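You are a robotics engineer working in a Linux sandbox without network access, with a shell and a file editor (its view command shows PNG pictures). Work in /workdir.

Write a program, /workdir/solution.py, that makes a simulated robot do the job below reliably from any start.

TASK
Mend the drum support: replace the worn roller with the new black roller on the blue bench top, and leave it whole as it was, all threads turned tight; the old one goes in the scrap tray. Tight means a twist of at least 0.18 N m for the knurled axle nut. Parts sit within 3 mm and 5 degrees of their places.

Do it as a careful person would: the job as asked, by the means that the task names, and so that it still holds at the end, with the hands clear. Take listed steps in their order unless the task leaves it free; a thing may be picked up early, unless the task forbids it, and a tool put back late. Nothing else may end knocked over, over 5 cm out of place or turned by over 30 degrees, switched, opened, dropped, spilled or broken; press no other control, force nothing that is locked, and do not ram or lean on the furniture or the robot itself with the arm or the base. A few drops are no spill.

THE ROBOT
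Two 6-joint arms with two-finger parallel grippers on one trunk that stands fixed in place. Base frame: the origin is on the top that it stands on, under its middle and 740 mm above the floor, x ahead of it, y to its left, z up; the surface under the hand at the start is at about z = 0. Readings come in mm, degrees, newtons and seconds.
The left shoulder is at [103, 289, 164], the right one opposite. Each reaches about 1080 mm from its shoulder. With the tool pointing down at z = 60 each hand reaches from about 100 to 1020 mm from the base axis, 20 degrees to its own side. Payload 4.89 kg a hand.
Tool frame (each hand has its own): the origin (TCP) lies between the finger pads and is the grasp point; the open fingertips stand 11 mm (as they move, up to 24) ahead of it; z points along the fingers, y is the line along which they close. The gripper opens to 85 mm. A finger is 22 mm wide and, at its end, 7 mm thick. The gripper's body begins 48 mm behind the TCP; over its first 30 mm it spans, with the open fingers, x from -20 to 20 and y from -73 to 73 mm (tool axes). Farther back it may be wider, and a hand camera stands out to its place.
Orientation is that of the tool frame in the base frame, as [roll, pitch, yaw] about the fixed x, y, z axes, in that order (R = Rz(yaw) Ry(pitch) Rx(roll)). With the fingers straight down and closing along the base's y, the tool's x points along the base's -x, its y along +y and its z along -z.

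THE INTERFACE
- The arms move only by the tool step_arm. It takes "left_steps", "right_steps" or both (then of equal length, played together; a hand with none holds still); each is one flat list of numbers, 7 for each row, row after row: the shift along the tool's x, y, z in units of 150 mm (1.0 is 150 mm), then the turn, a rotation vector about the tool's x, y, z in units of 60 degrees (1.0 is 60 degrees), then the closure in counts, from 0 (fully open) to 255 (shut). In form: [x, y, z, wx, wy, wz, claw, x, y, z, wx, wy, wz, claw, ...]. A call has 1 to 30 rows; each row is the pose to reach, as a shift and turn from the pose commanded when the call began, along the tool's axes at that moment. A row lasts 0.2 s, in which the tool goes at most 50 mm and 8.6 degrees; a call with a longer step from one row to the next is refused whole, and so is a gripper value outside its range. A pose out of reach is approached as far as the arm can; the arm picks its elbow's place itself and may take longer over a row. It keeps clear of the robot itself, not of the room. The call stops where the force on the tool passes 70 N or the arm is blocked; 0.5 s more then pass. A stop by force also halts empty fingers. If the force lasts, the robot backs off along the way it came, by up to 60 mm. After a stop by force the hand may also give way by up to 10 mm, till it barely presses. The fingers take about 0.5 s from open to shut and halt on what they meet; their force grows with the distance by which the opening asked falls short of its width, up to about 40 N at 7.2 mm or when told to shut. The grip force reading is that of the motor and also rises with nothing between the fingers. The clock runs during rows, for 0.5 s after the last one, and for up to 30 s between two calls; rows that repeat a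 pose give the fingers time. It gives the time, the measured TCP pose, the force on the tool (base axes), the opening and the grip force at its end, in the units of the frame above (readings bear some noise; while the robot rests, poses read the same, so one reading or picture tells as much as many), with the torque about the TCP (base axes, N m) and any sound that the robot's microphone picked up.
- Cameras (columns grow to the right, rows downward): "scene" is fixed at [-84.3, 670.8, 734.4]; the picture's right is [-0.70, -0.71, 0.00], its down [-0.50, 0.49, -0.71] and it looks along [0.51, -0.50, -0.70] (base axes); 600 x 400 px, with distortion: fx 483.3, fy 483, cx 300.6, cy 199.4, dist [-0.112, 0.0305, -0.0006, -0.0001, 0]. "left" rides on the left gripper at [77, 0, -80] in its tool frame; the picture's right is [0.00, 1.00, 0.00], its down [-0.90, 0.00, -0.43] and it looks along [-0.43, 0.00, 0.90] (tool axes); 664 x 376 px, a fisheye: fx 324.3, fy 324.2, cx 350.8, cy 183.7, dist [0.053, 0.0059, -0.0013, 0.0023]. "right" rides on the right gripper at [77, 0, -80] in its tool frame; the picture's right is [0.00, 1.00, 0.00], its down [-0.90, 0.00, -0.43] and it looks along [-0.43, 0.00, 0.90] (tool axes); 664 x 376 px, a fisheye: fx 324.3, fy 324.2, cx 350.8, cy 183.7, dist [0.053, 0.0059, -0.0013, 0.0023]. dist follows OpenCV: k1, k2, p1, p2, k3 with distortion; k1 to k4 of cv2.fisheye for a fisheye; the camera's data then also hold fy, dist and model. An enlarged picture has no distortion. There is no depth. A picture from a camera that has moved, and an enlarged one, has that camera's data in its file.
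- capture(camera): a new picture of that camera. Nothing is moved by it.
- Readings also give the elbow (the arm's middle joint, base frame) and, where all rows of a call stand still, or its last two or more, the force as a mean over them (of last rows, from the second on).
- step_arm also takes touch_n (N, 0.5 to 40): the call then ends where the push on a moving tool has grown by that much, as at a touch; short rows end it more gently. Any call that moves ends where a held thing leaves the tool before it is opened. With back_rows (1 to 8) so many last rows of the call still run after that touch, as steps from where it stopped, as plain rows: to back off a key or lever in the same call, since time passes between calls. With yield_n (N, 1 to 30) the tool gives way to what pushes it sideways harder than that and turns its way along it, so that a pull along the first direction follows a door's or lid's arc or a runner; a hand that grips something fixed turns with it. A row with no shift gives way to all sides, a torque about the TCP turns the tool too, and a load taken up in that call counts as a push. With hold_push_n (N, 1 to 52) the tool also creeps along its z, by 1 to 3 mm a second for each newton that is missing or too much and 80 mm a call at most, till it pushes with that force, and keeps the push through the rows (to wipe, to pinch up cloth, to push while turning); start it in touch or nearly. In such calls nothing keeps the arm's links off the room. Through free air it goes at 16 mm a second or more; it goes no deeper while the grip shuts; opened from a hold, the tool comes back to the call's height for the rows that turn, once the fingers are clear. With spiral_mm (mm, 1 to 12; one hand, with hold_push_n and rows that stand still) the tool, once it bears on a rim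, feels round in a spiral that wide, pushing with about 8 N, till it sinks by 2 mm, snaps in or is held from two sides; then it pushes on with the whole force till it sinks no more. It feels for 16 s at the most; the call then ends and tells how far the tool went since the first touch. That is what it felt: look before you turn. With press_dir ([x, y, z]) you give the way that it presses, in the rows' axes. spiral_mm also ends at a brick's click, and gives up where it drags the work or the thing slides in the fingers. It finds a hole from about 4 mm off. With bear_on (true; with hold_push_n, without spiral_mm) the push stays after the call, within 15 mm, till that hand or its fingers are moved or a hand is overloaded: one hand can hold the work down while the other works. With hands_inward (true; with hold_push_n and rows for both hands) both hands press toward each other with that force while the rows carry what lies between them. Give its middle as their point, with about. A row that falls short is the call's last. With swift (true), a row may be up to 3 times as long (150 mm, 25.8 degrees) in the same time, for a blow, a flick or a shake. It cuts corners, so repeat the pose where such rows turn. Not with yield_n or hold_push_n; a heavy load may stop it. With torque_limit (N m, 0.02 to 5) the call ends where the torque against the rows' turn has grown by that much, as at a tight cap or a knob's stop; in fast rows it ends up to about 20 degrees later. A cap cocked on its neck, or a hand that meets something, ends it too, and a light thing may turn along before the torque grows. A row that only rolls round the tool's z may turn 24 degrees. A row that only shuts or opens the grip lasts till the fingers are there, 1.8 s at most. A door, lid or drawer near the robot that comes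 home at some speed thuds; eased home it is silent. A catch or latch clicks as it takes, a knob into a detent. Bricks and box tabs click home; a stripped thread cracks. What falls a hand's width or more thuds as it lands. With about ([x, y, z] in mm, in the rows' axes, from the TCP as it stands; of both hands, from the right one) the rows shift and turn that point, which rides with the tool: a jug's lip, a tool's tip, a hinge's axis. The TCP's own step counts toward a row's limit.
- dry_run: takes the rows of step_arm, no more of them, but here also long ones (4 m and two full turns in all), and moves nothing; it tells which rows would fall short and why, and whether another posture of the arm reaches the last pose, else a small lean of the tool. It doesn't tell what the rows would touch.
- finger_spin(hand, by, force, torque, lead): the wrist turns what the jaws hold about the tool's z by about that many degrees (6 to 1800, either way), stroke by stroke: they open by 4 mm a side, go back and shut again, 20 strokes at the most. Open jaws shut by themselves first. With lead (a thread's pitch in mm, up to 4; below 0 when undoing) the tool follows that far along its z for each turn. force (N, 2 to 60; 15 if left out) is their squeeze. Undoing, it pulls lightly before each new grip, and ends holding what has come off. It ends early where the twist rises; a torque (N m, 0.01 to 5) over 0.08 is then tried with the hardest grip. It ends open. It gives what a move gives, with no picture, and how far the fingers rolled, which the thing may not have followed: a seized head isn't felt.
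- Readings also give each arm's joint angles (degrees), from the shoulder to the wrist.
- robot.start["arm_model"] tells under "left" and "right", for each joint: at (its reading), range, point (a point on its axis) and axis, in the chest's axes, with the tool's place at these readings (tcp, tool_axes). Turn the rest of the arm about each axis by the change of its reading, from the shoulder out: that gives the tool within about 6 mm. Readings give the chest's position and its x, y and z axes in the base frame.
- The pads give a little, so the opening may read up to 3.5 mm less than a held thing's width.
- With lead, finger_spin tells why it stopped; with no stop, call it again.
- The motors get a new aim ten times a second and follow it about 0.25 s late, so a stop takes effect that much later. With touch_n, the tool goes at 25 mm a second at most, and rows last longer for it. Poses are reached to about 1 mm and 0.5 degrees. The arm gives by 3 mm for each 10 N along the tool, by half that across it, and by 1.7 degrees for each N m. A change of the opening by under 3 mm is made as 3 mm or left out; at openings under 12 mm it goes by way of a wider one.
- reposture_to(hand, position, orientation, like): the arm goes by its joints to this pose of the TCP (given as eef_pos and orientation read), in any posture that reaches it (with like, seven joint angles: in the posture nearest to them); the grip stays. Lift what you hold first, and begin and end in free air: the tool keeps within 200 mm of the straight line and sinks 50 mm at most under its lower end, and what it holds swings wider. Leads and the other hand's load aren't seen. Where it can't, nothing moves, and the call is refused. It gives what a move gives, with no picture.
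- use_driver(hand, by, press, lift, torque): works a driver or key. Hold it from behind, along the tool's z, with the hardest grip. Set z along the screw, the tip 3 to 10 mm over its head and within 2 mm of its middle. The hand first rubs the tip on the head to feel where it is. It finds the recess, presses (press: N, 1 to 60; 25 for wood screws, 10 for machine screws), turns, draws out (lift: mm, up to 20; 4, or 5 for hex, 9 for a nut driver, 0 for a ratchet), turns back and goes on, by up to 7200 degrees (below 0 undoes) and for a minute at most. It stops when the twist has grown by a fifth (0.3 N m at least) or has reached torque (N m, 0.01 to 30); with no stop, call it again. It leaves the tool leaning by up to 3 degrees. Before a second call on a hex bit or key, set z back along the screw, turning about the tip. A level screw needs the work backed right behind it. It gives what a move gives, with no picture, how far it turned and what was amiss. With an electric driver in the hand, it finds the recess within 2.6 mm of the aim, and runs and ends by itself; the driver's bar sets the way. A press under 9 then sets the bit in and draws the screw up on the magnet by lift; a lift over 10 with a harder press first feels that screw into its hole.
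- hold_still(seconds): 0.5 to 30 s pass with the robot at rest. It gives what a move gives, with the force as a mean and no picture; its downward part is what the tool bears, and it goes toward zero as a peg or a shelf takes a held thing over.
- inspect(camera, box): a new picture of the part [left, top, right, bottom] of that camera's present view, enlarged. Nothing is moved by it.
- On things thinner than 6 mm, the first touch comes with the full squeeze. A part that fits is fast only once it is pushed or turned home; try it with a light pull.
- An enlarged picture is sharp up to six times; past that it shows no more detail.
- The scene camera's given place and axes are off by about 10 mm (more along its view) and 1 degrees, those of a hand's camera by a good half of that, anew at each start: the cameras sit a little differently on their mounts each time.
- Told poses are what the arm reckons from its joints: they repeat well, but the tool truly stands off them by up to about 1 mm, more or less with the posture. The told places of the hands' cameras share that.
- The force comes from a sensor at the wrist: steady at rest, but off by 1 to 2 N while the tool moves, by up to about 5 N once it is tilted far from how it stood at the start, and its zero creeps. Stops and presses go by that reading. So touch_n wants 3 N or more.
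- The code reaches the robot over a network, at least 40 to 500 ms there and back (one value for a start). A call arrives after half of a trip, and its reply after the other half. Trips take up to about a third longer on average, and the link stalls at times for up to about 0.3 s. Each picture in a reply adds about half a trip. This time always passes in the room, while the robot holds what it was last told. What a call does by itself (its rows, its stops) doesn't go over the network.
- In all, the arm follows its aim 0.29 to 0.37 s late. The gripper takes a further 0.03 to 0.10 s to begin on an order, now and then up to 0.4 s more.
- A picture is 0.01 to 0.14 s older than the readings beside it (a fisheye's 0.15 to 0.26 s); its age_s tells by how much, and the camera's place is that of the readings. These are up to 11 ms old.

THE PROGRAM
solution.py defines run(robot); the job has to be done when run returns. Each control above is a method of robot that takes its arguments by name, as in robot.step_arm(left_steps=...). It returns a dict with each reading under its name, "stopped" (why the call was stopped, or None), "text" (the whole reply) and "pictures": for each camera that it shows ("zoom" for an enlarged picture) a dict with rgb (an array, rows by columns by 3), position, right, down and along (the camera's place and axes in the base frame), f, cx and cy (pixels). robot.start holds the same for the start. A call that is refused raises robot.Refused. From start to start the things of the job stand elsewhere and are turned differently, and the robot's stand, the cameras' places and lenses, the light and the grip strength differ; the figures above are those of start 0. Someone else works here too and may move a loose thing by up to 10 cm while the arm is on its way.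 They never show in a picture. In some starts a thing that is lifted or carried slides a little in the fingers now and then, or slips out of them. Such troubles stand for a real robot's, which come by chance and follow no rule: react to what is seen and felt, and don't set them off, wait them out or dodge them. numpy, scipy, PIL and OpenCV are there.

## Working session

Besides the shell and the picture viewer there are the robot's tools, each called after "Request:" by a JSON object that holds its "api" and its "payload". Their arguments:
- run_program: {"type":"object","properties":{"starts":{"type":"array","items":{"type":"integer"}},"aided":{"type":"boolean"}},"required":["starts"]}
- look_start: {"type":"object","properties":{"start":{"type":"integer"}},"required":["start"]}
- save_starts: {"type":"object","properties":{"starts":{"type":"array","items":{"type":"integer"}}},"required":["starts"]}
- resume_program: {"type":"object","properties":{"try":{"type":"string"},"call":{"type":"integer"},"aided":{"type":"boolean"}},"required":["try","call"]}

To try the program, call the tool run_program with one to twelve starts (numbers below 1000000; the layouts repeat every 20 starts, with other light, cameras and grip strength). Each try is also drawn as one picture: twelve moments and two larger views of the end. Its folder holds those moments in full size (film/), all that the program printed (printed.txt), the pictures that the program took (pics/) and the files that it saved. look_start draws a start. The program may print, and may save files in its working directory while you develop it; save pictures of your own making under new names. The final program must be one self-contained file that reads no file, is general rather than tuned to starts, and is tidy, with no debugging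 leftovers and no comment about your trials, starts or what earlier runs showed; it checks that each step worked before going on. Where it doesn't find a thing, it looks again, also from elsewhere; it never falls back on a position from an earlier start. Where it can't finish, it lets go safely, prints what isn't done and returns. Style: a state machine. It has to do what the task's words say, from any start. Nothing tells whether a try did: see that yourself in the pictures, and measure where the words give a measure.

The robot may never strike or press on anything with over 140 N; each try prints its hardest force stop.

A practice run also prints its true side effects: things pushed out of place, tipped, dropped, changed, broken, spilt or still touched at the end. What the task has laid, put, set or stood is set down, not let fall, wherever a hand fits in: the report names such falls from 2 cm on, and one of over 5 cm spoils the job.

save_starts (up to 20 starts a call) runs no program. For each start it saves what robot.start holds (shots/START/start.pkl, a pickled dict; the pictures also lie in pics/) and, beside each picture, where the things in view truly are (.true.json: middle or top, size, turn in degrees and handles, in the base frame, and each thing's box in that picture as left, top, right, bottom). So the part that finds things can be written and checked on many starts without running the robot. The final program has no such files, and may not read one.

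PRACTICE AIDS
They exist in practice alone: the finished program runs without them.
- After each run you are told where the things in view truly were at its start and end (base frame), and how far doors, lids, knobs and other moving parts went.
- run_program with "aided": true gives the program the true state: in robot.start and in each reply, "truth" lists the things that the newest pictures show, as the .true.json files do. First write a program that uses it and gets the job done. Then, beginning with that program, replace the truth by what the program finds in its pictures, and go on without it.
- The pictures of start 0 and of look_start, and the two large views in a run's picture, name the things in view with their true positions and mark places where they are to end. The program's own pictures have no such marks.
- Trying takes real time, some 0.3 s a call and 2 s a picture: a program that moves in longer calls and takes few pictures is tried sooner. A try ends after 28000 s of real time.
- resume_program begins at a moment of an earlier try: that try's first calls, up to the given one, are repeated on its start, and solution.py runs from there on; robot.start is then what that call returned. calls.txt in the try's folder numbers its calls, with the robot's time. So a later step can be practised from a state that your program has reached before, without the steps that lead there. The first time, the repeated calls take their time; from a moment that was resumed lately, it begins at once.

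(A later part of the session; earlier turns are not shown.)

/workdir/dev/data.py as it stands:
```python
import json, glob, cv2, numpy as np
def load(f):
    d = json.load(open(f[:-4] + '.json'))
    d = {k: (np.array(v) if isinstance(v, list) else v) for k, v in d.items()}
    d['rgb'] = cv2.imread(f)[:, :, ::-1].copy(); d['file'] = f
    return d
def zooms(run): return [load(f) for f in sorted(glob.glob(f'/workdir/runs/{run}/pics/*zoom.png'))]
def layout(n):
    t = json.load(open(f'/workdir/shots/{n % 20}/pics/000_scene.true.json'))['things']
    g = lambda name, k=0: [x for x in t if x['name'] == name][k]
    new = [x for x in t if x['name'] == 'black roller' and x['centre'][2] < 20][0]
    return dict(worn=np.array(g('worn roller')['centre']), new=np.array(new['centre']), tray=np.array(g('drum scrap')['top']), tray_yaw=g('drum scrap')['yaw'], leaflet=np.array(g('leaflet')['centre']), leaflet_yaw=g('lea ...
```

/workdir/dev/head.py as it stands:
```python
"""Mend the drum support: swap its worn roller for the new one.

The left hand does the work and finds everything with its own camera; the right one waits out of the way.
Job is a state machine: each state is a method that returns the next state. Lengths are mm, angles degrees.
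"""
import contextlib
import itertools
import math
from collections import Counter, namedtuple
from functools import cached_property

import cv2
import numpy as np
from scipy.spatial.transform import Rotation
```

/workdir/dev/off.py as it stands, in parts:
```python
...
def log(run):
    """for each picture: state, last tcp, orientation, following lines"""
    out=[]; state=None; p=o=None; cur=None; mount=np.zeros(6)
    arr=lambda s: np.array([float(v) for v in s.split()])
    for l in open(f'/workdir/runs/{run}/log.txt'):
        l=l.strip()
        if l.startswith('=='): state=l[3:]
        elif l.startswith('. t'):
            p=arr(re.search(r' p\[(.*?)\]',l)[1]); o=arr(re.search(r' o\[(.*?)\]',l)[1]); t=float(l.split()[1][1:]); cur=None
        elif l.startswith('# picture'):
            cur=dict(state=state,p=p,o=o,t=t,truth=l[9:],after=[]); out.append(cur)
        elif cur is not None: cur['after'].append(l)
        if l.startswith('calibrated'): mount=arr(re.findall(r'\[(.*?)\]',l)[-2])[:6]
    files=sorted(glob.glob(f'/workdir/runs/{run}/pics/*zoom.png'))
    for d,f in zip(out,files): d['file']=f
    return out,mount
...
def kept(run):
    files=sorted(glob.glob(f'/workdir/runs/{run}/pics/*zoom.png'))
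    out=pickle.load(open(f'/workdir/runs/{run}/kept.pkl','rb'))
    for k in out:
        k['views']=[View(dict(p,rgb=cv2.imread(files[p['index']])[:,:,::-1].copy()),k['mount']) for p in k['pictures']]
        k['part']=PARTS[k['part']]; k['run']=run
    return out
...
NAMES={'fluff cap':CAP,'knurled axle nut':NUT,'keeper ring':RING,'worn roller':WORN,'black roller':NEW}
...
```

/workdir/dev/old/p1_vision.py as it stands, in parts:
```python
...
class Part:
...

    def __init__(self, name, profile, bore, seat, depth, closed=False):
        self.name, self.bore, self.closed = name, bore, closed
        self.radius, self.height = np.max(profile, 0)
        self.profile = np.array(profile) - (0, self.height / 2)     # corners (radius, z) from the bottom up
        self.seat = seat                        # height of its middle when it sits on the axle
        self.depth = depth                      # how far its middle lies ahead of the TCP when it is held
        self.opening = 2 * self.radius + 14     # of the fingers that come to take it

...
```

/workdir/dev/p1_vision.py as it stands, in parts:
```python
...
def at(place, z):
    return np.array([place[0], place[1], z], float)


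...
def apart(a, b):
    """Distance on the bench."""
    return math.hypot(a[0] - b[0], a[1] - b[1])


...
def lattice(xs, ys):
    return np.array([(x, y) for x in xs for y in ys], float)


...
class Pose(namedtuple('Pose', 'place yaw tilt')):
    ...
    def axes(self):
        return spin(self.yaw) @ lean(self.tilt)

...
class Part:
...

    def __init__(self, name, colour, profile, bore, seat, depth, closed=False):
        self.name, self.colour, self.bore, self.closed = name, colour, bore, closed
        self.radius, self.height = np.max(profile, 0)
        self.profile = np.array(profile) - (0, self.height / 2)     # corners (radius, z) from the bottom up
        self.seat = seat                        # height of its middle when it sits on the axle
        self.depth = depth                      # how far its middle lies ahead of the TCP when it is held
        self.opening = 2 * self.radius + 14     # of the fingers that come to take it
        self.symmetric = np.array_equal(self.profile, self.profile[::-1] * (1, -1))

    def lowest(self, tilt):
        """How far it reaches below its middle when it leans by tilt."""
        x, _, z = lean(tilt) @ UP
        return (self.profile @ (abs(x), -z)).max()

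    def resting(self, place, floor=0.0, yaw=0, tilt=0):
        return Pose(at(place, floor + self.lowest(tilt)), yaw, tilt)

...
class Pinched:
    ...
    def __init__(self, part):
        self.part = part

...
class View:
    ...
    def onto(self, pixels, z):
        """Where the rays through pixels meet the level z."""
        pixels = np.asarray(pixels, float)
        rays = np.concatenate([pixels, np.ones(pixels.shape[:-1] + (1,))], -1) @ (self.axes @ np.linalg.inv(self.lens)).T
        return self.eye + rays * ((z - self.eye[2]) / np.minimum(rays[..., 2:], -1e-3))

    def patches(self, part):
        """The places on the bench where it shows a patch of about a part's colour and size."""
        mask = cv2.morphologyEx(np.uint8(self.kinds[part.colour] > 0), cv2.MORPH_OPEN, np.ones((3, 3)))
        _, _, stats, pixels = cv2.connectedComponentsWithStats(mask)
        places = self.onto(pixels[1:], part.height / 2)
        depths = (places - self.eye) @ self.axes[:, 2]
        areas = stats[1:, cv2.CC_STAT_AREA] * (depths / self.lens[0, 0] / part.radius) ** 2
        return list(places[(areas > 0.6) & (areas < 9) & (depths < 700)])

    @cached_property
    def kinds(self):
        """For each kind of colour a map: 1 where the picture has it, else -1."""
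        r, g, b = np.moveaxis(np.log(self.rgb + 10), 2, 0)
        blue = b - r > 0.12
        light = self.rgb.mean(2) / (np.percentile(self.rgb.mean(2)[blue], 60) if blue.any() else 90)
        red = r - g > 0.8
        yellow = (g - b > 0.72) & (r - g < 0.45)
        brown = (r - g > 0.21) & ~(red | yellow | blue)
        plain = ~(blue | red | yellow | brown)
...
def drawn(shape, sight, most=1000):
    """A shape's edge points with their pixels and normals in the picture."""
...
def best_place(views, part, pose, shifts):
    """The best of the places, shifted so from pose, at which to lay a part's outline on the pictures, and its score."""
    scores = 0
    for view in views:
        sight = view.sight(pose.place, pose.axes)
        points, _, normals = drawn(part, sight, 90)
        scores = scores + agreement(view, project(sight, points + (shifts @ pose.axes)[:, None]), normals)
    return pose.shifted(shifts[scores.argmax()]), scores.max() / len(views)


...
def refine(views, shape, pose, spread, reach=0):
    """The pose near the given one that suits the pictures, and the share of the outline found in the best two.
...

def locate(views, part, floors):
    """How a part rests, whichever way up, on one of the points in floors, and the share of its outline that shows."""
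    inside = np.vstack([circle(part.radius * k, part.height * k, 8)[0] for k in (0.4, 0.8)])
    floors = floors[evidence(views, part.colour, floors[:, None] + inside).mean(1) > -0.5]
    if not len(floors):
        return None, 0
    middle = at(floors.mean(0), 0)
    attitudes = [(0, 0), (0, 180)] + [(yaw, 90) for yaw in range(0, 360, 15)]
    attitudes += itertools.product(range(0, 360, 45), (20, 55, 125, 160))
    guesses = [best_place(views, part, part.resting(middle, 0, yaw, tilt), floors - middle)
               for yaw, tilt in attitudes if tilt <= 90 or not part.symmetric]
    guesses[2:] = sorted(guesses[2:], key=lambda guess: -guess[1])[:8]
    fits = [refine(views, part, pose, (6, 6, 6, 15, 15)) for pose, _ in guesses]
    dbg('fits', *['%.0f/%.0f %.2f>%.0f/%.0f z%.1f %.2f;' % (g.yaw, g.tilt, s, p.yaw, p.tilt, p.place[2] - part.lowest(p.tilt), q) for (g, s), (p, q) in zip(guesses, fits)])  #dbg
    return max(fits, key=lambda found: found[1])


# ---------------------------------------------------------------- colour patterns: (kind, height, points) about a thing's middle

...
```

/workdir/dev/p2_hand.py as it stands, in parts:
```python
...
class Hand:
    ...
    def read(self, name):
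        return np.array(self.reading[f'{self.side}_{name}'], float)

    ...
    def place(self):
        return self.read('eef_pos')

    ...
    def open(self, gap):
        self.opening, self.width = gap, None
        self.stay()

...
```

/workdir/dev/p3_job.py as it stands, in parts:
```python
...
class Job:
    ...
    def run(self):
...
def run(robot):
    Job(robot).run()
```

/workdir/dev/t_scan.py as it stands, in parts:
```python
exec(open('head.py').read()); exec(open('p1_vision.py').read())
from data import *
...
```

View /workdir/tmp/m.png

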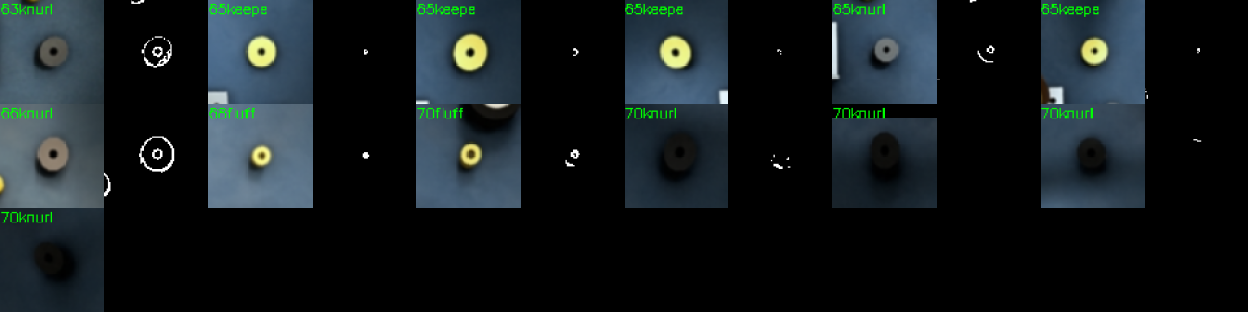

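```bash
cd /workdir/dev; python - <<'EOF'
v=open('p1_vision.py').read()
a=v.index("    def patches(self, part):"); b=v.index("    @cached_property\n    def kinds")
v=v[:a]+'''    def patches(self, part):
        """The places on the bench where it shows a patch of about a part's size that stands out in hue or light."""
        logs = np.log(self.rgb + 10)
        finder = cv2.MSER_create(6, 40, 20000, 0.3)
        for image in (128 + 70 * (logs[..., 2] - logs[..., 0]), 70 * logs.mean(2) - 150):
            for region in finder.detectRegions(np.uint8(image.clip(0, 255)))[0]:
                rim = self.onto(cv2.convexHull(region)[:, 0], part.height / 2)
                middle, sides, _ = cv2.minAreaRect(np.float32(rim[:, :2]))
                if 1.6 < max(sides) / part.radius < 3.3 and min(sides) > 0.8 * min(part.height, 2 * part.radius):
                    yield at(middle, part.height / 2)

'''+v[b:]
v=v.replace("def __init__(self, name, colour, profile,","def __init__(self, name, profile,").replace("self.name, self.colour, self.bore, self.closed = name, colour, bore, closed","self.name, self.bore, self.closed = name, bore, closed")
for c in ('yellow','grey','brown','dark'): v=re.sub(r"(Part\('[a-z ]+'), '%s',"%c, r"\1,", v) if (re:=__import__('re')) else v
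a=v.index("def locate("); b=v.index("# ---------------------------------------------------------------- colour patterns")
v=v[:a]+'''def locate(views, part, floors):
    """The ways in which a part may rest on one of the points in floors, each with a score from 0 to 1."""
    middle = at(floors.mean(0), 0)
    attitudes = [(0, 0), (0, 180)] + [(yaw, 90) for yaw in range(0, 360, 15)]
    attitudes += itertools.product(range(0, 360, 45), (20, 55, 125, 160))
    guesses = [best_place(views, part, part.resting(middle, 0, yaw, tilt), floors - middle)
               for yaw, tilt in attitudes if tilt <= 90 or not part.symmetric]
    for guess, _ in guesses[:2] + sorted(guesses[2:], key=lambda found: -found[1])[:10]:
        rest, share = refine(views, part, guess, (6, 6, 6, 15, 15))
        beneath = floors[np.linalg.norm((floors - rest.place)[:, :2], axis=1) < 1.2 * part.radius, 2]
        gap = np.abs(beneath - rest.place[2] + part.lowest(rest.tilt)).min(initial=99)
        yield rest, share - 0.06 * max(0, gap - 1.2)


'''+v[b:]
v=v.replace("points, _, normals = drawn(part, sight, 90)","points, _, normals = drawn(part, sight, 70)")
open('p1_vision.py','w').write(v)
EOF
grep -n "= Part(" p1_vision.py
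cat > t_loc.py <<'EOF'
from off import *
import sys,time,multiprocessing
cv2.setNumThreads(1)
def one(run):
    out=[]
    try: K=kept(run)
    except FileNotFoundError: return out
    for k in K:
        part=k['part']; fl=k['floors'].astype(float); n=int(len(fl)**.5)
        if n==91:
            idx=np.round(np.arange(0,91,1.5)).astype(int); g=fl.reshape(91,91,3)[idx][:,idx].copy(); g[...,:2]=k['place'][:2]+lattice(*[np.arange(-45,46,1.5)]*2).reshape(61,61,2); fl=g.reshape(-1,3)
        fl=fl[fl[:,2]<45]
        tr=[t for t in k['truth']['things'] if NAMES.get(t['name']) is part and apart(t['centre'],k['place'])<60 and abs(t['centre'][2]-part.seat)>1.1]
        t0=time.time(); f=sorted(locate(k['views'],part,fl),key=lambda f:-f[1]); r,q=f[0]
        other=[g[1] for g in f if g[0].axes[:,2]@r.axes[:,2]<.8 and not(part.symmetric and g[0].axes[:,2]@r.axes[:,2]<-.8)]
        s='%s t%d %s '%(run[-2:],k['time'],part.name[:5])
        if tr: t=tr[0]; s+='true t%d d%d err%s'%(t.get('tilt') or 0,apart(t['centre'],k['place']),np.round(r.place-t['centre'],1))
        else: s+='none'
        out.append(s+' -> t%.0f q%.2f 2nd %.2f'%(r.tilt,q,max(other+[0])))
    return out
runs=[r.split('/')[-1] for a in sys.argv[1:] for r in sorted(glob.glob('/workdir/runs/'+a+'*'))]
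with multiprocessing.Pool(8) as p:
    for o in p.map(one,runs): print('\n'.join(re.sub(' +',' ',l) for l in o))
EOF
nproc; time python t_loc.py 018
```

```text
141:CAP = Part('fluff cap', [(9, 0), (9, 14.25), (7.05, 17.5)], 4.1, 79.2, 17.5, closed=True)
142:NUT = Part('knurled nut', [(9.3, 0), (9.3, 4), (14.7, 4), (14.7, 15)], 4.3, 59.9, 19.0)
143:RING = Part('keeper ring', [(16, 0), (16, 9)], 4.3, 48.0, 20.5)
144:WORN = Part('worn roller', ROLLER, 6.3, 29.0, 13.0)
145:NEW = Part('new roller', ROLLER, 6.3, 29.0, 13.0)
2
60 t93 fluff none -> t60 q0.56 2nd 0.45
60 t116 fluff true t90 d0 err[ 0.3 -0.3 -1.1] -> t92 q0.88 2nd 0.58
60 t168 fluff true t0 d28 err[-0.6 0.2 -0.4] -> t0 q0.87 2nd 0.64

62 t90 fluff none -> t59 q0.51 2nd 0.48
62 t110 fluff true t90 d1 err[ 0.2 -0.3 -0.1] -> t90 q0.91 2nd 0.62
62 t163 fluff true t0 d0 err[-0.4 0.6 -0.9] -> t0 q0.81 2nd 0.61
62 t304 knurl none -> t59 q0.50 2nd 0.43
62 t323 knurl none -> t87 q0.41 2nd 0.35
62 t339 knurl none -> t90 q0.50 2nd 0.41
62 t355 knurl none -> t90 q0.46 2nd 0.46
62 t380 knurl none -> t125 q0.01 2nd 0.00
62 t417 knurl none -> t96 q0.31 2nd 0.21
62 t445 knurl none -> t115 q0.28 2nd 0.20
62 t482 knurl none -> t57 q0.25 2nd 0.20
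62 t506 knurl none -> t91 q0.48 2nd 0.46
63 t88 fluff none -> t61 q0.55 2nd 0.50
63 t107 fluff true t90 d1 err[ 0.2 0.1 -0.2] -> t90 q0.96 2nd 0.72
63 t153 fluff true t90 d5 err[-0.7 0.1 0.3] -> t90 q0.92 2nd 0.66
63 t197 fluff true t90 d10 err[-0.4 -0. -0.2] -> t90 q0.93 2nd 0.68
63 t243 fluff true t90 d1 err[ 0.1 -0.2 -0.3] -> t90 q0.92 2nd 0.67
63 t298 fluff true t0 d1 err[-0.6 -0.2 -0.6] -> t0 q0.84 2nd 0.63
63 t465 keepe none -> t86 q0.63 2nd 0.42
63 t484 keepe true t180 d6 err[-0.4 0. -0.7] -> t0 q0.91 2nd 0.38
65 t59 fluff true t180 d58 err[101.8 -40.3 5.1] -> t74 q0.48 2nd 0.37
65 t72 fluff none -> t92 q0.47 2nd 0.39
65 t87 fluff true t180 d2 err[ 0. -0.5 -0.7] -> t180 q1.00 2nd 0.57
65 t132 fluff true t90 d3 err[0. 0.1 0.1] -> t90 q0.84 2nd 0.65
65 t177 fluff true t0 d1 err[-0.2 0.4 -0.6] -> t0 q0.78 2nd 0.65
65 t221 fluff true t90 d3 err[-0.4 0. -0.2] -> t89 q0.84 2nd 0.54
65 t261 fluff true t0 d1 err[ 0.1 -0.2 0.2] -> t0 q0.80 2nd 0.63
65 t434 worn true t39 d7 err[-27.6 -21.4 -53.4] -> t94 q0.43 2nd 0.18
66 t66 fluff true t0 d34 err[-0.2 0.3 -0.8] -> t0 q0.80 2nd 0.61
66 t209 keepe none -> t64 q0.47 2nd 0.46
66 t224 keepe none -> t86 q0.53 2nd 0.43
66 t239 keepe true t180 d2 err[ 0.2 -0.3 -0.9] -> t0 q0.95 2nd 0.46
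68 t84 fluff none -> t60 q0.56 2nd 0.43
68 t102 fluff true t180 d3 err[-0.4 -0.1 -1.2] -> t180 q0.99 2nd 0.61
68 t153 fluff true t90 d2 err[ 0.6 -0.6 -0.9] -> t92 q0.79 2nd 0.59
68 t202 fluff true t0 d0 err[-0.1 0.2 -0.5] -> t0 q0.78 2nd 0.64
68 t254 fluff true t90 d2 err[-0.3 -0.5 -0.2] -> t91 q0.88 2nd 0.73
68 t302 fluff true t0 d0 err[-0.1 0. -0.7] -> t0 q0.77 2nd 0.63
68 t354 fluff true t90 d1 err[ 0.1 -0.3 -0.1] -> t90 q0.85 2nd 0.77
68 t402 fluff true t0 d1 err[ 0.1 -0.2 -0.7] -> t0 q0.77 2nd 0.62
68 t454 fluff true t90 d2 err[-0. -0.2 -0.2] -> t90 q0.87 2nd 0.70
68 t502 fluff true t0 d0 err[ 0.1 0.3 -0.7] -> t0 q0.78 2nd 0.63
68 t553 fluff true t90 d2 err[-0.2 -0. -0.3] -> t90 q0.88 2nd 0.74
68 t601 fluff true t0 d0 err[-0.5 -0.5 -0.8] -> t0 q0.78 2nd 0.62
68 t653 fluff true t90 d0 err[ 0.3 -0.3 -0.8] -> t90 q0.89 2nd 0.75
68 t701 fluff true t0 d0 err[-0.4 0.2 -0.6] -> t0 q0.78 2nd 0.63
68 t753 fluff true t90 d0 err[ 0.1 -0.4 -0.1] -> t90 q0.83 2nd 0.73
70 t79 fluff none -> t61 q0.54 2nd 0.41
70 t100 fluff true t180 d2 err[-0.7 -0.6 -0.9] -> t180 q1.00 2nd 0.59
70 t141 fluff true t180 d9 err[ 0.1 0. -0.6] -> t180 q1.00 2nd 0.54
70 t192 fluff true t90 d3 err[0.1 0. 0. ] -> t90 q0.79 2nd 0.69
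70 t237 fluff true t0 d1 err[-0. 0.3 -0.1] -> t0 q0.79 2nd 0.66
70 t354 knurl true t180 d51 err[ 0. -6.8 5.7] -> t159 q0.42 2nd 0.41
70 t369 knurl none -> t86 q0.44 2nd 0.38
70 t386 knurl true t180 d0 err[-0.1 0. -0.8] -> t180 q0.98 2nd 0.68
70 t434 knurl true t90 d0 err[-0.1 -0.6 -0.8] -> t90 q0.96 2nd 0.63
70 t477 knurl none -> t124 q0.02 2nd 0.00
70 t492 knurl none -> t83 q0.46 2nd 0.36
70 t511 knurl none -> t81 q0.50 2nd 0.46
70 t532 knurl none -> t99 q0.30 2nd 0.15
70 t552 knurl none -> t86 q0.39 2nd 0.39
70 t577 knurl none -> t89 q0.32 2nd 0.25
70 t596 knurl none -> t88 q0.46 2nd 0.41
70 t614 knurl none -> t83 q0.23 2nd 0.13
70 t633 knurl none -> t72 q0.20 2nd 0.14
70 t658 knurl none -> t90 q0.00 2nd 0.00
real	1m16.038s
user	2m24.931s
sys	0m2.659s
```

```bash
cd /workdir/dev; ls -la . ..; wc -l p*.py; cat build.py; cat head* 
```

```text
.:
total 216
drwxr-xr-x 3 agent agent  4096 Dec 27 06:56 .
drwxr-xr-x 8 agent agent  4096 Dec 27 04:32 ..
-rw-r--r-- 1 agent agent  3375 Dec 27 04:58 base.py
-rw-r--r-- 1 agent agent   506 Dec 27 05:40 build.py
-rw-r--r-- 1 agent agent   830 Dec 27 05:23 data.py
-rw-r--r-- 1 agent agent  2554 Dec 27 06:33 dbg.py
-rw-r--r-- 1 agent agent  1214 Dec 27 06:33 drill.py
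-rw-r--r-- 1 agent agent  1028 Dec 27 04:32 e1.py
-rw-r--r-- 1 agent agent  1240 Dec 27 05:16 e10.py
-rw-r--r-- 1 agent agent  1333 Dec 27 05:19 e11.py
-rw-r--r-- 1 agent agent  1292 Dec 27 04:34 e2.py
-rw-r--r-- 1 agent agent   393 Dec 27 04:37 e3.py
-rw-r--r-- 1 agent agent  1058 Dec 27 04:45 e4.py
-rw-r--r-- 1 agent agent  1247 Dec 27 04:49 e5.py
-rw-r--r-- 1 agent agent  1616 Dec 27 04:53 e6.py
-rw-r--r-- 1 agent agent  1352 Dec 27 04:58 e7.py
-rw-r--r-- 1 agent agent   531 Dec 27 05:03 e8.py
-rw-r--r-- 1 agent agent  1823 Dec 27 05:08 e9.py
-rw-r--r-- 1 agent agent   489 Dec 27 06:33 head.py
-rwxr-xr-x 1 agent agent   221 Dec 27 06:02 log.sh
-rw-r--r-- 1 agent agent  1438 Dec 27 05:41 mock.py
-rw-r--r-- 1 agent agent   744 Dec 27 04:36 mont.py
-rw-r--r-- 1 agent agent  3974 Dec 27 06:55 off.py
drwxr-xr-x 2 agent agent  4096 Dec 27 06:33 old
-rw-r--r-- 1 agent agent 19990 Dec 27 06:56 p1_vision.py
-rw-r--r-- 1 agent agent  8857 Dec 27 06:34 p2_hand.py
-rw-r--r-- 1 agent agent 32715 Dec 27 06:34 p3_job.py
-rwxr-xr-x 1 agent agent   571 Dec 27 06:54 rec.sh
-rw-r--r-- 1 agent agent  1610 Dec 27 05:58 t1.py
-rw-r--r-- 1 agent agent   484 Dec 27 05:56 t2.py
-rw-r--r-- 1 agent agent   478 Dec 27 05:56 t3.py
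-rw-r--r-- 1 agent agent   904 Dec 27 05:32 t_col.py
-rw-r--r-- 1 agent agent  2011 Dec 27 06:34 t_false.py
-rw-r--r-- 1 agent agent  2402 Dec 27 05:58 t_geo.py
-rw-r--r-- 1 agent agent   538 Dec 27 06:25 t_leaf.py
-rw-r--r-- 1 agent agent  1369 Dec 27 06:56 t_loc.py
-rw-r--r-- 1 agent agent  1217 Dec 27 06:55 t_patch.py
-rw-r--r-- 1 agent agent  1089 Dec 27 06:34 t_plan.py
-rw-r--r-- 1 agent agent  1182 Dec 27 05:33 t_scan.py
-rw-r--r-- 1 agent agent   541 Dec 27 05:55 x1.py
-rw-r--r-- 1 agent agent   463 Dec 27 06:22 x2.py

..:
total 100
drwxr-xr-x  8 agent agent  4096 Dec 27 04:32 .
drwxr-xr-x 22 root  root   4096 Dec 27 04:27 ..
drwxr-xr-x  3 agent agent  4096 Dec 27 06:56 dev
drwxr-xr-x  2 agent agent  4096 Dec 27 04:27 pics
drwxr-xr-x 43 agent agent  4096 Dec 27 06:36 runs
drwxr-xr-x 22 agent agent  4096 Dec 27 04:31 shots
-rw-r--r--  1 agent agent 65967 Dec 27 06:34 solution.py
drwxr-xr-x  3 agent agent  4096 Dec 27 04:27 start0
drwxr-xr-x  2 agent agent  4096 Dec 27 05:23 tmp
  418 p1_vision.py
  183 p2_hand.py
  661 p3_job.py
 1262 total
import sys, re
parts = [open(f'/workdir/dev/{f}.py').read() for f in ('head', 'p1_vision', 'p2_hand', 'p3_job')]
src = parts[0] + '\n' + ''.join(parts[1:])
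if 'final' in sys.argv:
    src = ''.join(l for l in src.splitlines(True) if '#dbg' not in l)
else:
    src += open('/workdir/dev/dbg.py').read()
    for extra in sys.argv[1:]: src += '\n\n' + open(f'/workdir/dev/{extra}').read()
compile(src, 'solution.py', 'exec')
open('/workdir/solution.py', 'w').write(src); print(len(src.splitlines()), 'lines')
"""Mend the drum support: swap its worn roller for the new one.

The left hand does the work and finds everything with its own camera; the right one waits out of the way.
Job is a state machine: each state is a method that returns the next state. Lengths are mm, angles degrees.
"""
import contextlib
import itertools
import math
from collections import Counter, namedtuple
from functools import cached_property

import cv2
import numpy as np
from scipy.spatial.transform import Rotation
```

```bash
cd /workdir/dev; cat p1_vision.py
```

```text
# ---------------------------------------------------------------- geometry

UP = np.array([0.0, 0.0, 1.0])


def spin(degrees):
    """Rotation about the vertical."""
    c, s = math.cos(math.radians(degrees)), math.sin(math.radians(degrees))
    return np.array([[c, -s, 0], [s, c, 0], [0, 0, 1.0]])


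def lean(degrees):
    """Rotation about y: it tips the vertical toward +x."""
    c, s = math.cos(math.radians(degrees)), math.sin(math.radians(degrees))
    return np.array([[c, 0, s], [0, 1.0, 0], [-s, 0, c]])


def turn(vector):
    """Rotation from a rotation vector in degrees."""
    return cv2.Rodrigues(np.radians(np.asarray(vector, float)))[0]


def at(place, z):
    return np.array([place[0], place[1], z], float)


def unit(vector):
    return vector / np.linalg.norm(vector)


def apart(a, b):
    """Distance on the bench."""
    return math.hypot(a[0] - b[0], a[1] - b[1])


def heading(vector):
    return math.degrees(math.atan2(vector[1], vector[0]))


def wrap(degrees):
    return (degrees + 180) % 360 - 180


def circle(radius, z, count, middle=(0, 0)):
    """Points and tangents of a level circle."""
    a = (np.arange(count) + 0.5) * 2 * np.pi / count
    points = np.c_[middle[0] + radius * np.cos(a), middle[1] + radius * np.sin(a), np.full(count, z)]
    return points, np.c_[-np.sin(a), np.cos(a), np.zeros(count)]


def segment(a, b, count):
    """Points and tangents of a straight edge."""
    a, b = np.array(a, float), np.array(b, float)
    return np.linspace(a, b, count), np.tile(unit(b - a), (count, 1))


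def lattice(xs, ys):
    return np.array([(x, y) for x in xs for y in ys], float)


def joined(curves):
    return np.vstack([c[0] for c in curves]), np.vstack([c[1] for c in curves])


class Pose(namedtuple('Pose', 'place yaw tilt')):
    """A place with axes whose y is level. Their z runs up a part or the tool; the hand's camera is at -x."""

    @property
    def axes(self):
        return spin(self.yaw) @ lean(self.tilt)

    def slant(self, yaw):
        """How far it leans toward that heading; what lies across the heading counts as leaning fully."""
        x, y, z = spin(yaw).T @ self.axes[:, 2]
        return self.tilt if abs(y) > 0.7 else math.degrees(math.atan2(x, z))

    def shifted(self, shift):
        return Pose(self.place + shift, self.yaw, self.tilt)

    def raised(self, rise):
        return self.shifted(rise * UP)

    def at_height(self, z):
        return self.raised(z - self.place[2])

    def toward(self, goal, step, degrees=8):
        """Evenly spaced poses up to goal."""
        turning = abs(goal.yaw - self.yaw) + abs(goal.tilt - self.tilt)
        count = max(1, math.ceil(np.linalg.norm(goal.place - self.place) / step), math.ceil(turning / degrees))
        return [Pose(*(a + (b - a) * k / count for a, b in zip(self, goal))) for k in range(1, count + 1)]


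# ---------------------------------------------------------------- the things of the job

class Part:
    """A turned part, described about its middle with its axis along z."""

    def __init__(self, name, profile, bore, seat, depth, closed=False):
        self.name, self.bore, self.closed = name, bore, closed
        self.radius, self.height = np.max(profile, 0)
        self.profile = np.array(profile) - (0, self.height / 2)     # corners (radius, z) from the bottom up
        self.seat = seat                        # height of its middle when it sits on the axle
        self.depth = depth                      # how far its middle lies ahead of the TCP when it is held
        self.opening = 2 * self.radius + 14     # of the fingers that come to take it
        self.symmetric = np.array_equal(self.profile, self.profile[::-1] * (1, -1))

    def lowest(self, tilt):
        """How far it reaches below its middle when it leans by tilt."""
        x, _, z = lean(tilt) @ UP
        return (self.profile @ (abs(x), -z)).max()

    def resting(self, place, floor=0.0, yaw=0, tilt=0):
        return Pose(at(place, floor + self.lowest(tilt)), yaw, tilt)

    def folded(self, tilt):
        """The least lean that looks the same as tilt."""
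        return wrap(2 * tilt) / 2 if self.symmetric else wrap(tilt)

    def outline(self, eye):
        """Points and tangents of the edges that show from eye, which is given in the part's own axes."""
        radii, levels = self.profile.T
        curves = [circle(radius, z, 72) for radius, z in self.profile] + [circle(self.bore, levels[0], 36)]
        if not self.closed:
            curves.append(circle(self.bore, levels[-1], 36))
        distance = math.hypot(eye[0], eye[1])
        for (radius, low), (upper, high) in zip(self.profile, self.profile[1:]):
            if radius == upper and distance > 1.05 * radius:
                count = int(11 * (high - low) / radius * distance / np.linalg.norm(eye))
                for side in (-1, 1):
                    foot = spin(heading(eye) + side * math.degrees(math.acos(radius / distance))) @ (radius, 0, 0)
                    curves.append(segment(at(foot, low), at(foot, high), count))
        points, tangents = joined(curves)
        rays = (eye - points) / np.linalg.norm(eye - points, axis=1, keepdims=True)
        way = points + np.geomspace(0.3, 30, 12)[:, None, None] * rays
        solid = np.interp(way[..., 2], levels + 1e-6 * np.arange(len(levels)), radii, 0, 0)
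        seen = (np.hypot(way[..., 0], way[..., 1]) > solid - 0.02).all(0)
        return points[seen], tangents[seen]


ROLLER = [(19, 0), (19, 1), (28, 1), (28, 25), (19, 25), (19, 26)]
CAP = Part('fluff cap', [(9, 0), (9, 14.25), (7.05, 17.5)], 4.1, 79.2, 17.5, closed=True)
NUT = Part('knurled nut', [(9.3, 0), (9.3, 4), (14.7, 4), (14.7, 15)], 4.3, 59.9, 19.0)
RING = Part('keeper ring', [(16, 0), (16, 9)], 4.3, 48.0, 20.5)
WORN = Part('worn roller', ROLLER, 6.3, 29.0, 13.0)
NEW = Part('new roller', ROLLER, 6.3, 29.0, 13.0)


class Pinched:
    """A part between the fingers, whose pads spoil the edges beside them."""

    def __init__(self, part):
        self.part = part

    def outline(self, eye):
        points, tangents = self.part.outline(eye)
        free = np.abs(points[:, 1]) < 0.8 * self.part.radius
        return points[free], tangents[free]


class Plate:
    """The bracket's plate about the worn roller's axle, with x toward the flange; end is the side of its near end."""
    SPAN, END, HALF, TOP = 160.0, 59.9, 34.9, 7.0
    HOLE_X, HOLE_Y, HOLE_R = 18.0, 47.1, 4.15

    def __init__(self, end=1):
        self.end = end

    def outline(self, _):
        holes = [circle(self.HOLE_R, self.TOP, 28, (x, self.HOLE_Y)) for x in (-self.HOLE_X, self.HOLE_X)]
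        front = segment((-self.HALF, -70, self.TOP), (-self.HALF, self.END - 2, self.TOP), 40)
        across = segment((2 - self.HALF, self.END, self.TOP), (self.HALF - 6, self.END, self.TOP), 24)
        return [curve * (1, self.end, 1) for curve in joined(holes + [front, across])]


# ---------------------------------------------------------------- pictures

def camera_axes(picture):
    return np.array([picture['right'], picture['down'], picture['along']], float).T


class View:
    """An undistorted picture with its camera; mount is the camera's shift and turn from where it is told to be."""

    def __init__(self, picture, mount):
        self.rgb = cv2.GaussianBlur(picture['rgb'].astype(np.float32), (0, 0), 0.8)
        self.lens = np.array([[picture['f'], 0, picture['cx']], [0, picture['f'], picture['cy']], [0, 0, 1.0]])
        self.told_eye = np.array(picture['position'], float)
        self.told_axes = camera_axes(picture)
        self.eye, self.axes = self.mounted(mount)

    def mounted(self, mount):
        return self.told_eye + self.told_axes @ mount[:3], self.told_axes @ turn(mount[3:])

    def sight(self, place, axes, mount=None):
        """The projection and the camera's place in the frame of a thing at place."""
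        eye, own = (self.eye, self.axes) if mount is None else self.mounted(mount)
        return self.lens @ own.T @ axes, axes.T @ (eye - place)

    def pixel(self, points):
        return project((self.lens @ self.axes.T, self.eye), points)

    def onto(self, pixels, z):
        """Where the rays through pixels meet the level z."""
        pixels = np.asarray(pixels, float)
        rays = np.concatenate([pixels, np.ones(pixels.shape[:-1] + (1,))], -1) @ (self.axes @ np.linalg.inv(self.lens)).T
        return self.eye + rays * ((z - self.eye[2]) / np.minimum(rays[..., 2:], -1e-3))

    def patches(self, part):
        """The places on the bench where it shows a patch of about a part's size that stands out in hue or light."""
        logs = np.log(self.rgb + 10)
        finder = cv2.MSER_create(6, 40, 20000, 0.3)
        for image in (128 + 70 * (logs[..., 2] - logs[..., 0]), 70 * logs.mean(2) - 150):
            for region in finder.detectRegions(np.uint8(image.clip(0, 255)))[0]:
                rim = self.onto(cv2.convexHull(region)[:, 0], part.height / 2)
                middle, sides, _ = cv2.minAreaRect(np.float32(rim[:, :2]))
                if 1.6 < max(sides) / part.radius < 3.3 and min(sides) > 0.8 * min(part.height, 2 * part.radius):
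                    yield at(middle, part.height / 2)

    @cached_property
    def kinds(self):
        """For each kind of colour a map: 1 where the picture has it, else -1."""
        r, g, b = np.moveaxis(np.log(self.rgb + 10), 2, 0)
        blue = b - r > 0.12
        light = self.rgb.mean(2) / (np.percentile(self.rgb.mean(2)[blue], 60) if blue.any() else 90)
        red = r - g > 0.8
        yellow = (g - b > 0.72) & (r - g < 0.45)
        brown = (r - g > 0.21) & ~(red | yellow | blue)
        plain = ~(blue | red | yellow | brown)
        masks = dict(blue=blue, red=red, yellow=yellow, brown=brown, pale=plain & (light > 0.95),
                     grey=plain & (light > 0.25) & (light < 0.95), dark=(plain & (light < 0.6)) | (light < 0.2))
        return {kind: 2 * mask.astype(np.float32) - 1 for kind, mask in masks.items()}

    @cached_property
    def grain(self):
        """The way that edges run, as a doubled angle: two maps that vanish where there is no edge."""
        soft = cv2.GaussianBlur(self.rgb, (0, 0), 1.7)
        gx, gy = cv2.Sobel(soft, -1, 1, 0, scale=0.125), cv2.Sobel(soft, -1, 0, 1, scale=0.125)
        xx, yy, xy = (gx * gx).sum(2), (gy * gy).sum(2), (gx * gy).sum(2)
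        total = xx + yy + (0.035 * (soft.mean(2) + 25)) ** 2
        return (xx - yy) / total, 2 * xy / total


def project(sight, points):
    q = (np.asarray(points, float) - sight[1]) @ sight[0].T
    return q[..., :2] / np.maximum(q[..., 2:], 1e-3)


def sample(image, pixels):
    """Bilinear values at pixels, zero outside the picture."""
    flat = np.clip(pixels.reshape(-1, 2), -9, 9999).astype(np.float32)
    grid = np.resize(flat, (len(flat) // 1000 + 1, 1000, 2))
    values = cv2.remap(image, grid, None, cv2.INTER_LINEAR).reshape((-1,) + image.shape[2:])
    return values[:len(flat)].reshape(pixels.shape[:-1] + image.shape[2:])


def evidence(views, kind, points):
    """From -1 to 1: whether the pictures show that colour at points ("not blue": any other); 0 if they can't tell."""
    sign = -1 if kind.startswith('not ') else 1
    total, seen = 0, 0
    for view in views:
        pixels = view.pixel(points)
        shown = sample(np.ones_like(view.kinds['dark']), pixels)
        total, seen = total + shown * sample(view.kinds[kind.split()[-1]], pixels), seen + shown
    return sign * total / np.maximum(seen, 1)


def scan(views, probes, middle, reach, step, yaws=(0,)):
    """The place within reach of middle, the turn and the score (up to 1) at which probes suit the pictures best."""
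    count = int(reach / step)
    margin = int(max(np.linalg.norm(points, axis=1).max() for _, _, points in probes) / step) + 1
    ticks = step * np.arange(-count - margin, count + margin + 1)
    x, y = np.meshgrid(middle[0] + ticks, middle[1] + ticks, indexing='ij')
    layers = [cv2.GaussianBlur(evidence(views, kind, np.dstack([x, y, 0 * x + z])).astype(np.float32), (0, 0), 0.7)
              for kind, z, _ in probes]
    size = 2 * count + 1
    scores = np.zeros((len(yaws), size, size), np.float32)
    for score, yaw in zip(scores, yaws):
        for layer, (_, _, points) in zip(layers, probes):
            for i, j in np.round(points @ spin(yaw)[:2, :2].T / step).astype(int) + margin:
                score += layer[i:i + size, j:j + size] / len(points) / len(probes)
    best = np.array(np.unravel_index(scores.argmax(), scores.shape))
    top = np.argwhere(scores > scores.max() - 0.02)
    k, i, j = top[(np.abs(top - best) <= 4).all(1)].mean(0)
    return at(middle, 0) + step * np.array([i - count, j - count, 0]), np.interp(k, range(len(yaws)), yaws), scores.max()


def drawn(shape, sight, most=1000):
    """A shape's edge points with their pixels and normals in the picture."""
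    points, tangents = (each[::1 + len(each) // most] for each in shape.outline(sight[1]))
    pixels = project(sight, points)
    along = project(sight, points + 0.05 * tangents) - pixels
    along /= np.linalg.norm(along, axis=1, keepdims=True) + 1e-9
    return points, pixels, along[:, ::-1] * (1, -1)


def agreement(view, pixels, normals):
    """For each row of pixels, how well the picture's edges run there as the normals say; 1 at best."""
    nx, ny = normals.T
    return (sample(view.grain[0], pixels) @ (nx * nx - ny * ny) + sample(view.grain[1], pixels) @ (2 * nx * ny)) / len(nx)


def best_shift(view, shape, sight, reach):
    """The shift in pixels, within reach, that lays a shape's outline best on the picture's edges."""
    _, pixels, normals = drawn(shape, sight, 140)
    shifts = lattice(*[np.arange(-reach, reach + 1, 2)] * 2)
    return shifts[agreement(view, pixels + shifts[:, None], normals).argmax()]


def best_place(views, part, pose, shifts):
    """The best of the places, shifted so from pose, at which to lay a part's outline on the pictures, and its score."""
    scores = 0
    for view in views:
        sight = view.sight(pose.place, pose.axes)
        points, _, normals = drawn(part, sight, 70)
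        scores = scores + agreement(view, project(sight, points + (shifts @ pose.axes)[:, None]), normals)
    return pose.shifted(shifts[scores.argmax()]), scores.max() / len(views)


def edges_near(view, pixels, normals, reach):
    """The strongest edge along each normal: its offset in pixels and a weight from 0 to 1."""
    offsets = np.arange(-reach - 1.5, reach + 1.6, 0.5)
    lines = pixels[:, None] + offsets[None, :, None] * normals[:, None]
    inside = ((lines > 1) & (lines < np.array(view.rgb.shape[1::-1]) - 2)).all((1, 2))
    rgb = sample(view.rgb, lines)
    slope = np.linalg.norm(rgb[:, 4:] - rgb[:, :-4], axis=2) / 2
    contrast = slope / (rgb[:, 2:-2].mean(2) + 25)
    peak = (slope[:, 1:-1] >= slope[:, :-2]) & (slope[:, 1:-1] > slope[:, 2:])
    merit = peak * np.sqrt(contrast[:, 1:-1]) * np.exp(-0.5 * (offsets[3:-3] / reach) ** 2)
    row, k = np.arange(len(pixels)), merit.argmax(1) + 1
    a, b, c = slope[row, k - 1], slope[row, k], slope[row, k + 1]
    offset = offsets[k + 2] + 0.5 * np.clip((a - c) / np.minimum(2 * (a - 2 * b + c), -1e-6), -0.5, 0.5)
    return offset, np.clip((contrast[row, k] - 0.04) / 0.08, 0, 1) * inside * peak[row, k - 1]


def fit(start, spread, items, sights, shifts=None, reaches=(10, 7, 4, 3, 2.5)):
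    """Adjust parameters until the outlines lie on the pictures' edges.

    items holds (view, shape) pairs and sights(parameters) their projections; spread says how far each parameter
    may be from start; shifts are first guesses in pixels. Returns the parameters and, for each item, the share of
    its outline that was found.
    """
    start, spread = np.array(start, float), np.array(spread, float)
    x = start.copy()
    for stage, reach in enumerate(((0,) if shifts is not None else ()) + tuple(reaches)):
        marks = []
        for k, ((view, shape), sight) in enumerate(zip(items, sights(x))):
            points, pixels, normals = drawn(shape, sight)
            offset, weight = edges_near(view, pixels, normals, reach) if reach else (normals @ shifts[k], 0 * pixels[:, 0] + 1)
            marks.append((points, normals, np.sum(pixels * normals, 1) + offset, weight))
        weight = np.concatenate([m[3] for m in marks])

        def misfit(y):
            return np.concatenate([np.sum(project(s, m[0]) * m[1], 1) - m[2] for s, m in zip(sights(y), marks)])

        for _ in range(4):
            r = misfit(x)
            slopes = np.array([misfit(x + 0.01 * d) - r for d in np.eye(len(x))]).T / 0.01
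            w = weight / (1 + (r / (0.4 * reach)) ** 2) ** 2 if reach else 0.1 * weight
            x -= np.linalg.solve(slopes.T * w @ slopes + np.diag(4 / spread ** 2), slopes.T * w @ r + 4 * (x - start) / spread ** 2)
    found = (np.abs(misfit(x)) < 2) * np.minimum(1, 3 * weight)
    return x, [part.mean() for part in np.split(found, np.cumsum([len(m[0]) for m in marks])[:-1])]


def refine(views, shape, pose, spread, reach=0):
    """The pose near the given one that suits the pictures, and the share of the outline found in the best two.

    spread says how far it may shift along the pose's axes and turn about their x and y; reach, how many pixels off
    the outline may be at first.
    """
    def moved(x):
        return pose.place + pose.axes @ x[:3], pose.axes @ turn((*x[3:], 0))

    def sights(x):
        return [view.sight(*moved(x)) for view in views]

    shifts = [best_shift(view, shape, view.sight(pose.place, pose.axes), reach) for view in views] if reach else None
    x, shares = fit(np.zeros(5), np.maximum(spread, 0.03), [(view, shape) for view in views], sights, shifts)
    place, axes = moved(x)
    return Pose(place, heading(axes[:, 2]), math.degrees(math.acos(min(axes[2, 2], 1)))), np.mean(sorted(shares)[-2:])


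def locate(views, part, floors):
    """The ways in which a part may rest on one of the points in floors, each with a score from 0 to 1."""
    middle = at(floors.mean(0), 0)
    attitudes = [(0, 0), (0, 180)] + [(yaw, 90) for yaw in range(0, 360, 15)]
    attitudes += itertools.product(range(0, 360, 45), (20, 55, 125, 160))
    guesses = [best_place(views, part, part.resting(middle, 0, yaw, tilt), floors - middle)
               for yaw, tilt in attitudes if tilt <= 90 or not part.symmetric]
    for guess, _ in guesses[:2] + sorted(guesses[2:], key=lambda found: -found[1])[:10]:
        rest, share = refine(views, part, guess, (6, 6, 6, 15, 15))
        beneath = floors[np.linalg.norm((floors - rest.place)[:, :2], axis=1) < 1.2 * part.radius, 2]
        gap = np.abs(beneath - rest.place[2] + part.lowest(rest.tilt)).min(initial=99)
        yield rest, share - 0.06 * max(0, gap - 1.2)


# ---------------------------------------------------------------- colour patterns: (kind, height, points) about a thing's middle

def round_about(radius, count=12):
    return circle(radius, 0, count)[0][:, :2]


def frame(x, y):
    return np.vstack([lattice((-x, x), np.linspace(-y, y, 6)), lattice(np.linspace(-x, x, 6), (-y, y))])


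BRACKET_PATTERN = [
    ('pale', 8, lattice((-27, 0, 27), (-132, -30, 0, 30, 132))),
    ('not blue', 8, frame(30, 135)),
    ('blue', 8, np.vstack([lattice((-44, 48), (-130, -30, 0, 30, 130)), lattice((-20, 0, 20), (-148, 148))]))]
TRAY_PATTERN = [('red', 28, frame(64, 49)), ('red', 28, frame(30, 20)), ('not red', 28, frame(78, 63))]
TRAY_SIDES_PATTERN = [('red', 28, frame(64, 49)), ('not red', 28, frame(78, 63))]
SEATED_CAP_PATTERN = [('yellow', 86, round_about(4)), ('not yellow', 82, round_about(14))]
LEAFLET_PATTERN = [
    ('blue', 0, lattice((-8,), np.linspace(-200, 200, 21))),
    ('pale', 8, lattice((6,), np.linspace(-200, 200, 21))),
    ('not blue', 40, lattice((29,), (-202, -190, 190, 202))),
    ('not pale', 15, lattice((11,), (-240, -222, 222, 240)))]
NEW_PATTERN = [('pale', 26, round_about(12)), ('dark', 26, round_about(24)), ('blue', 13, round_about(44))]
```

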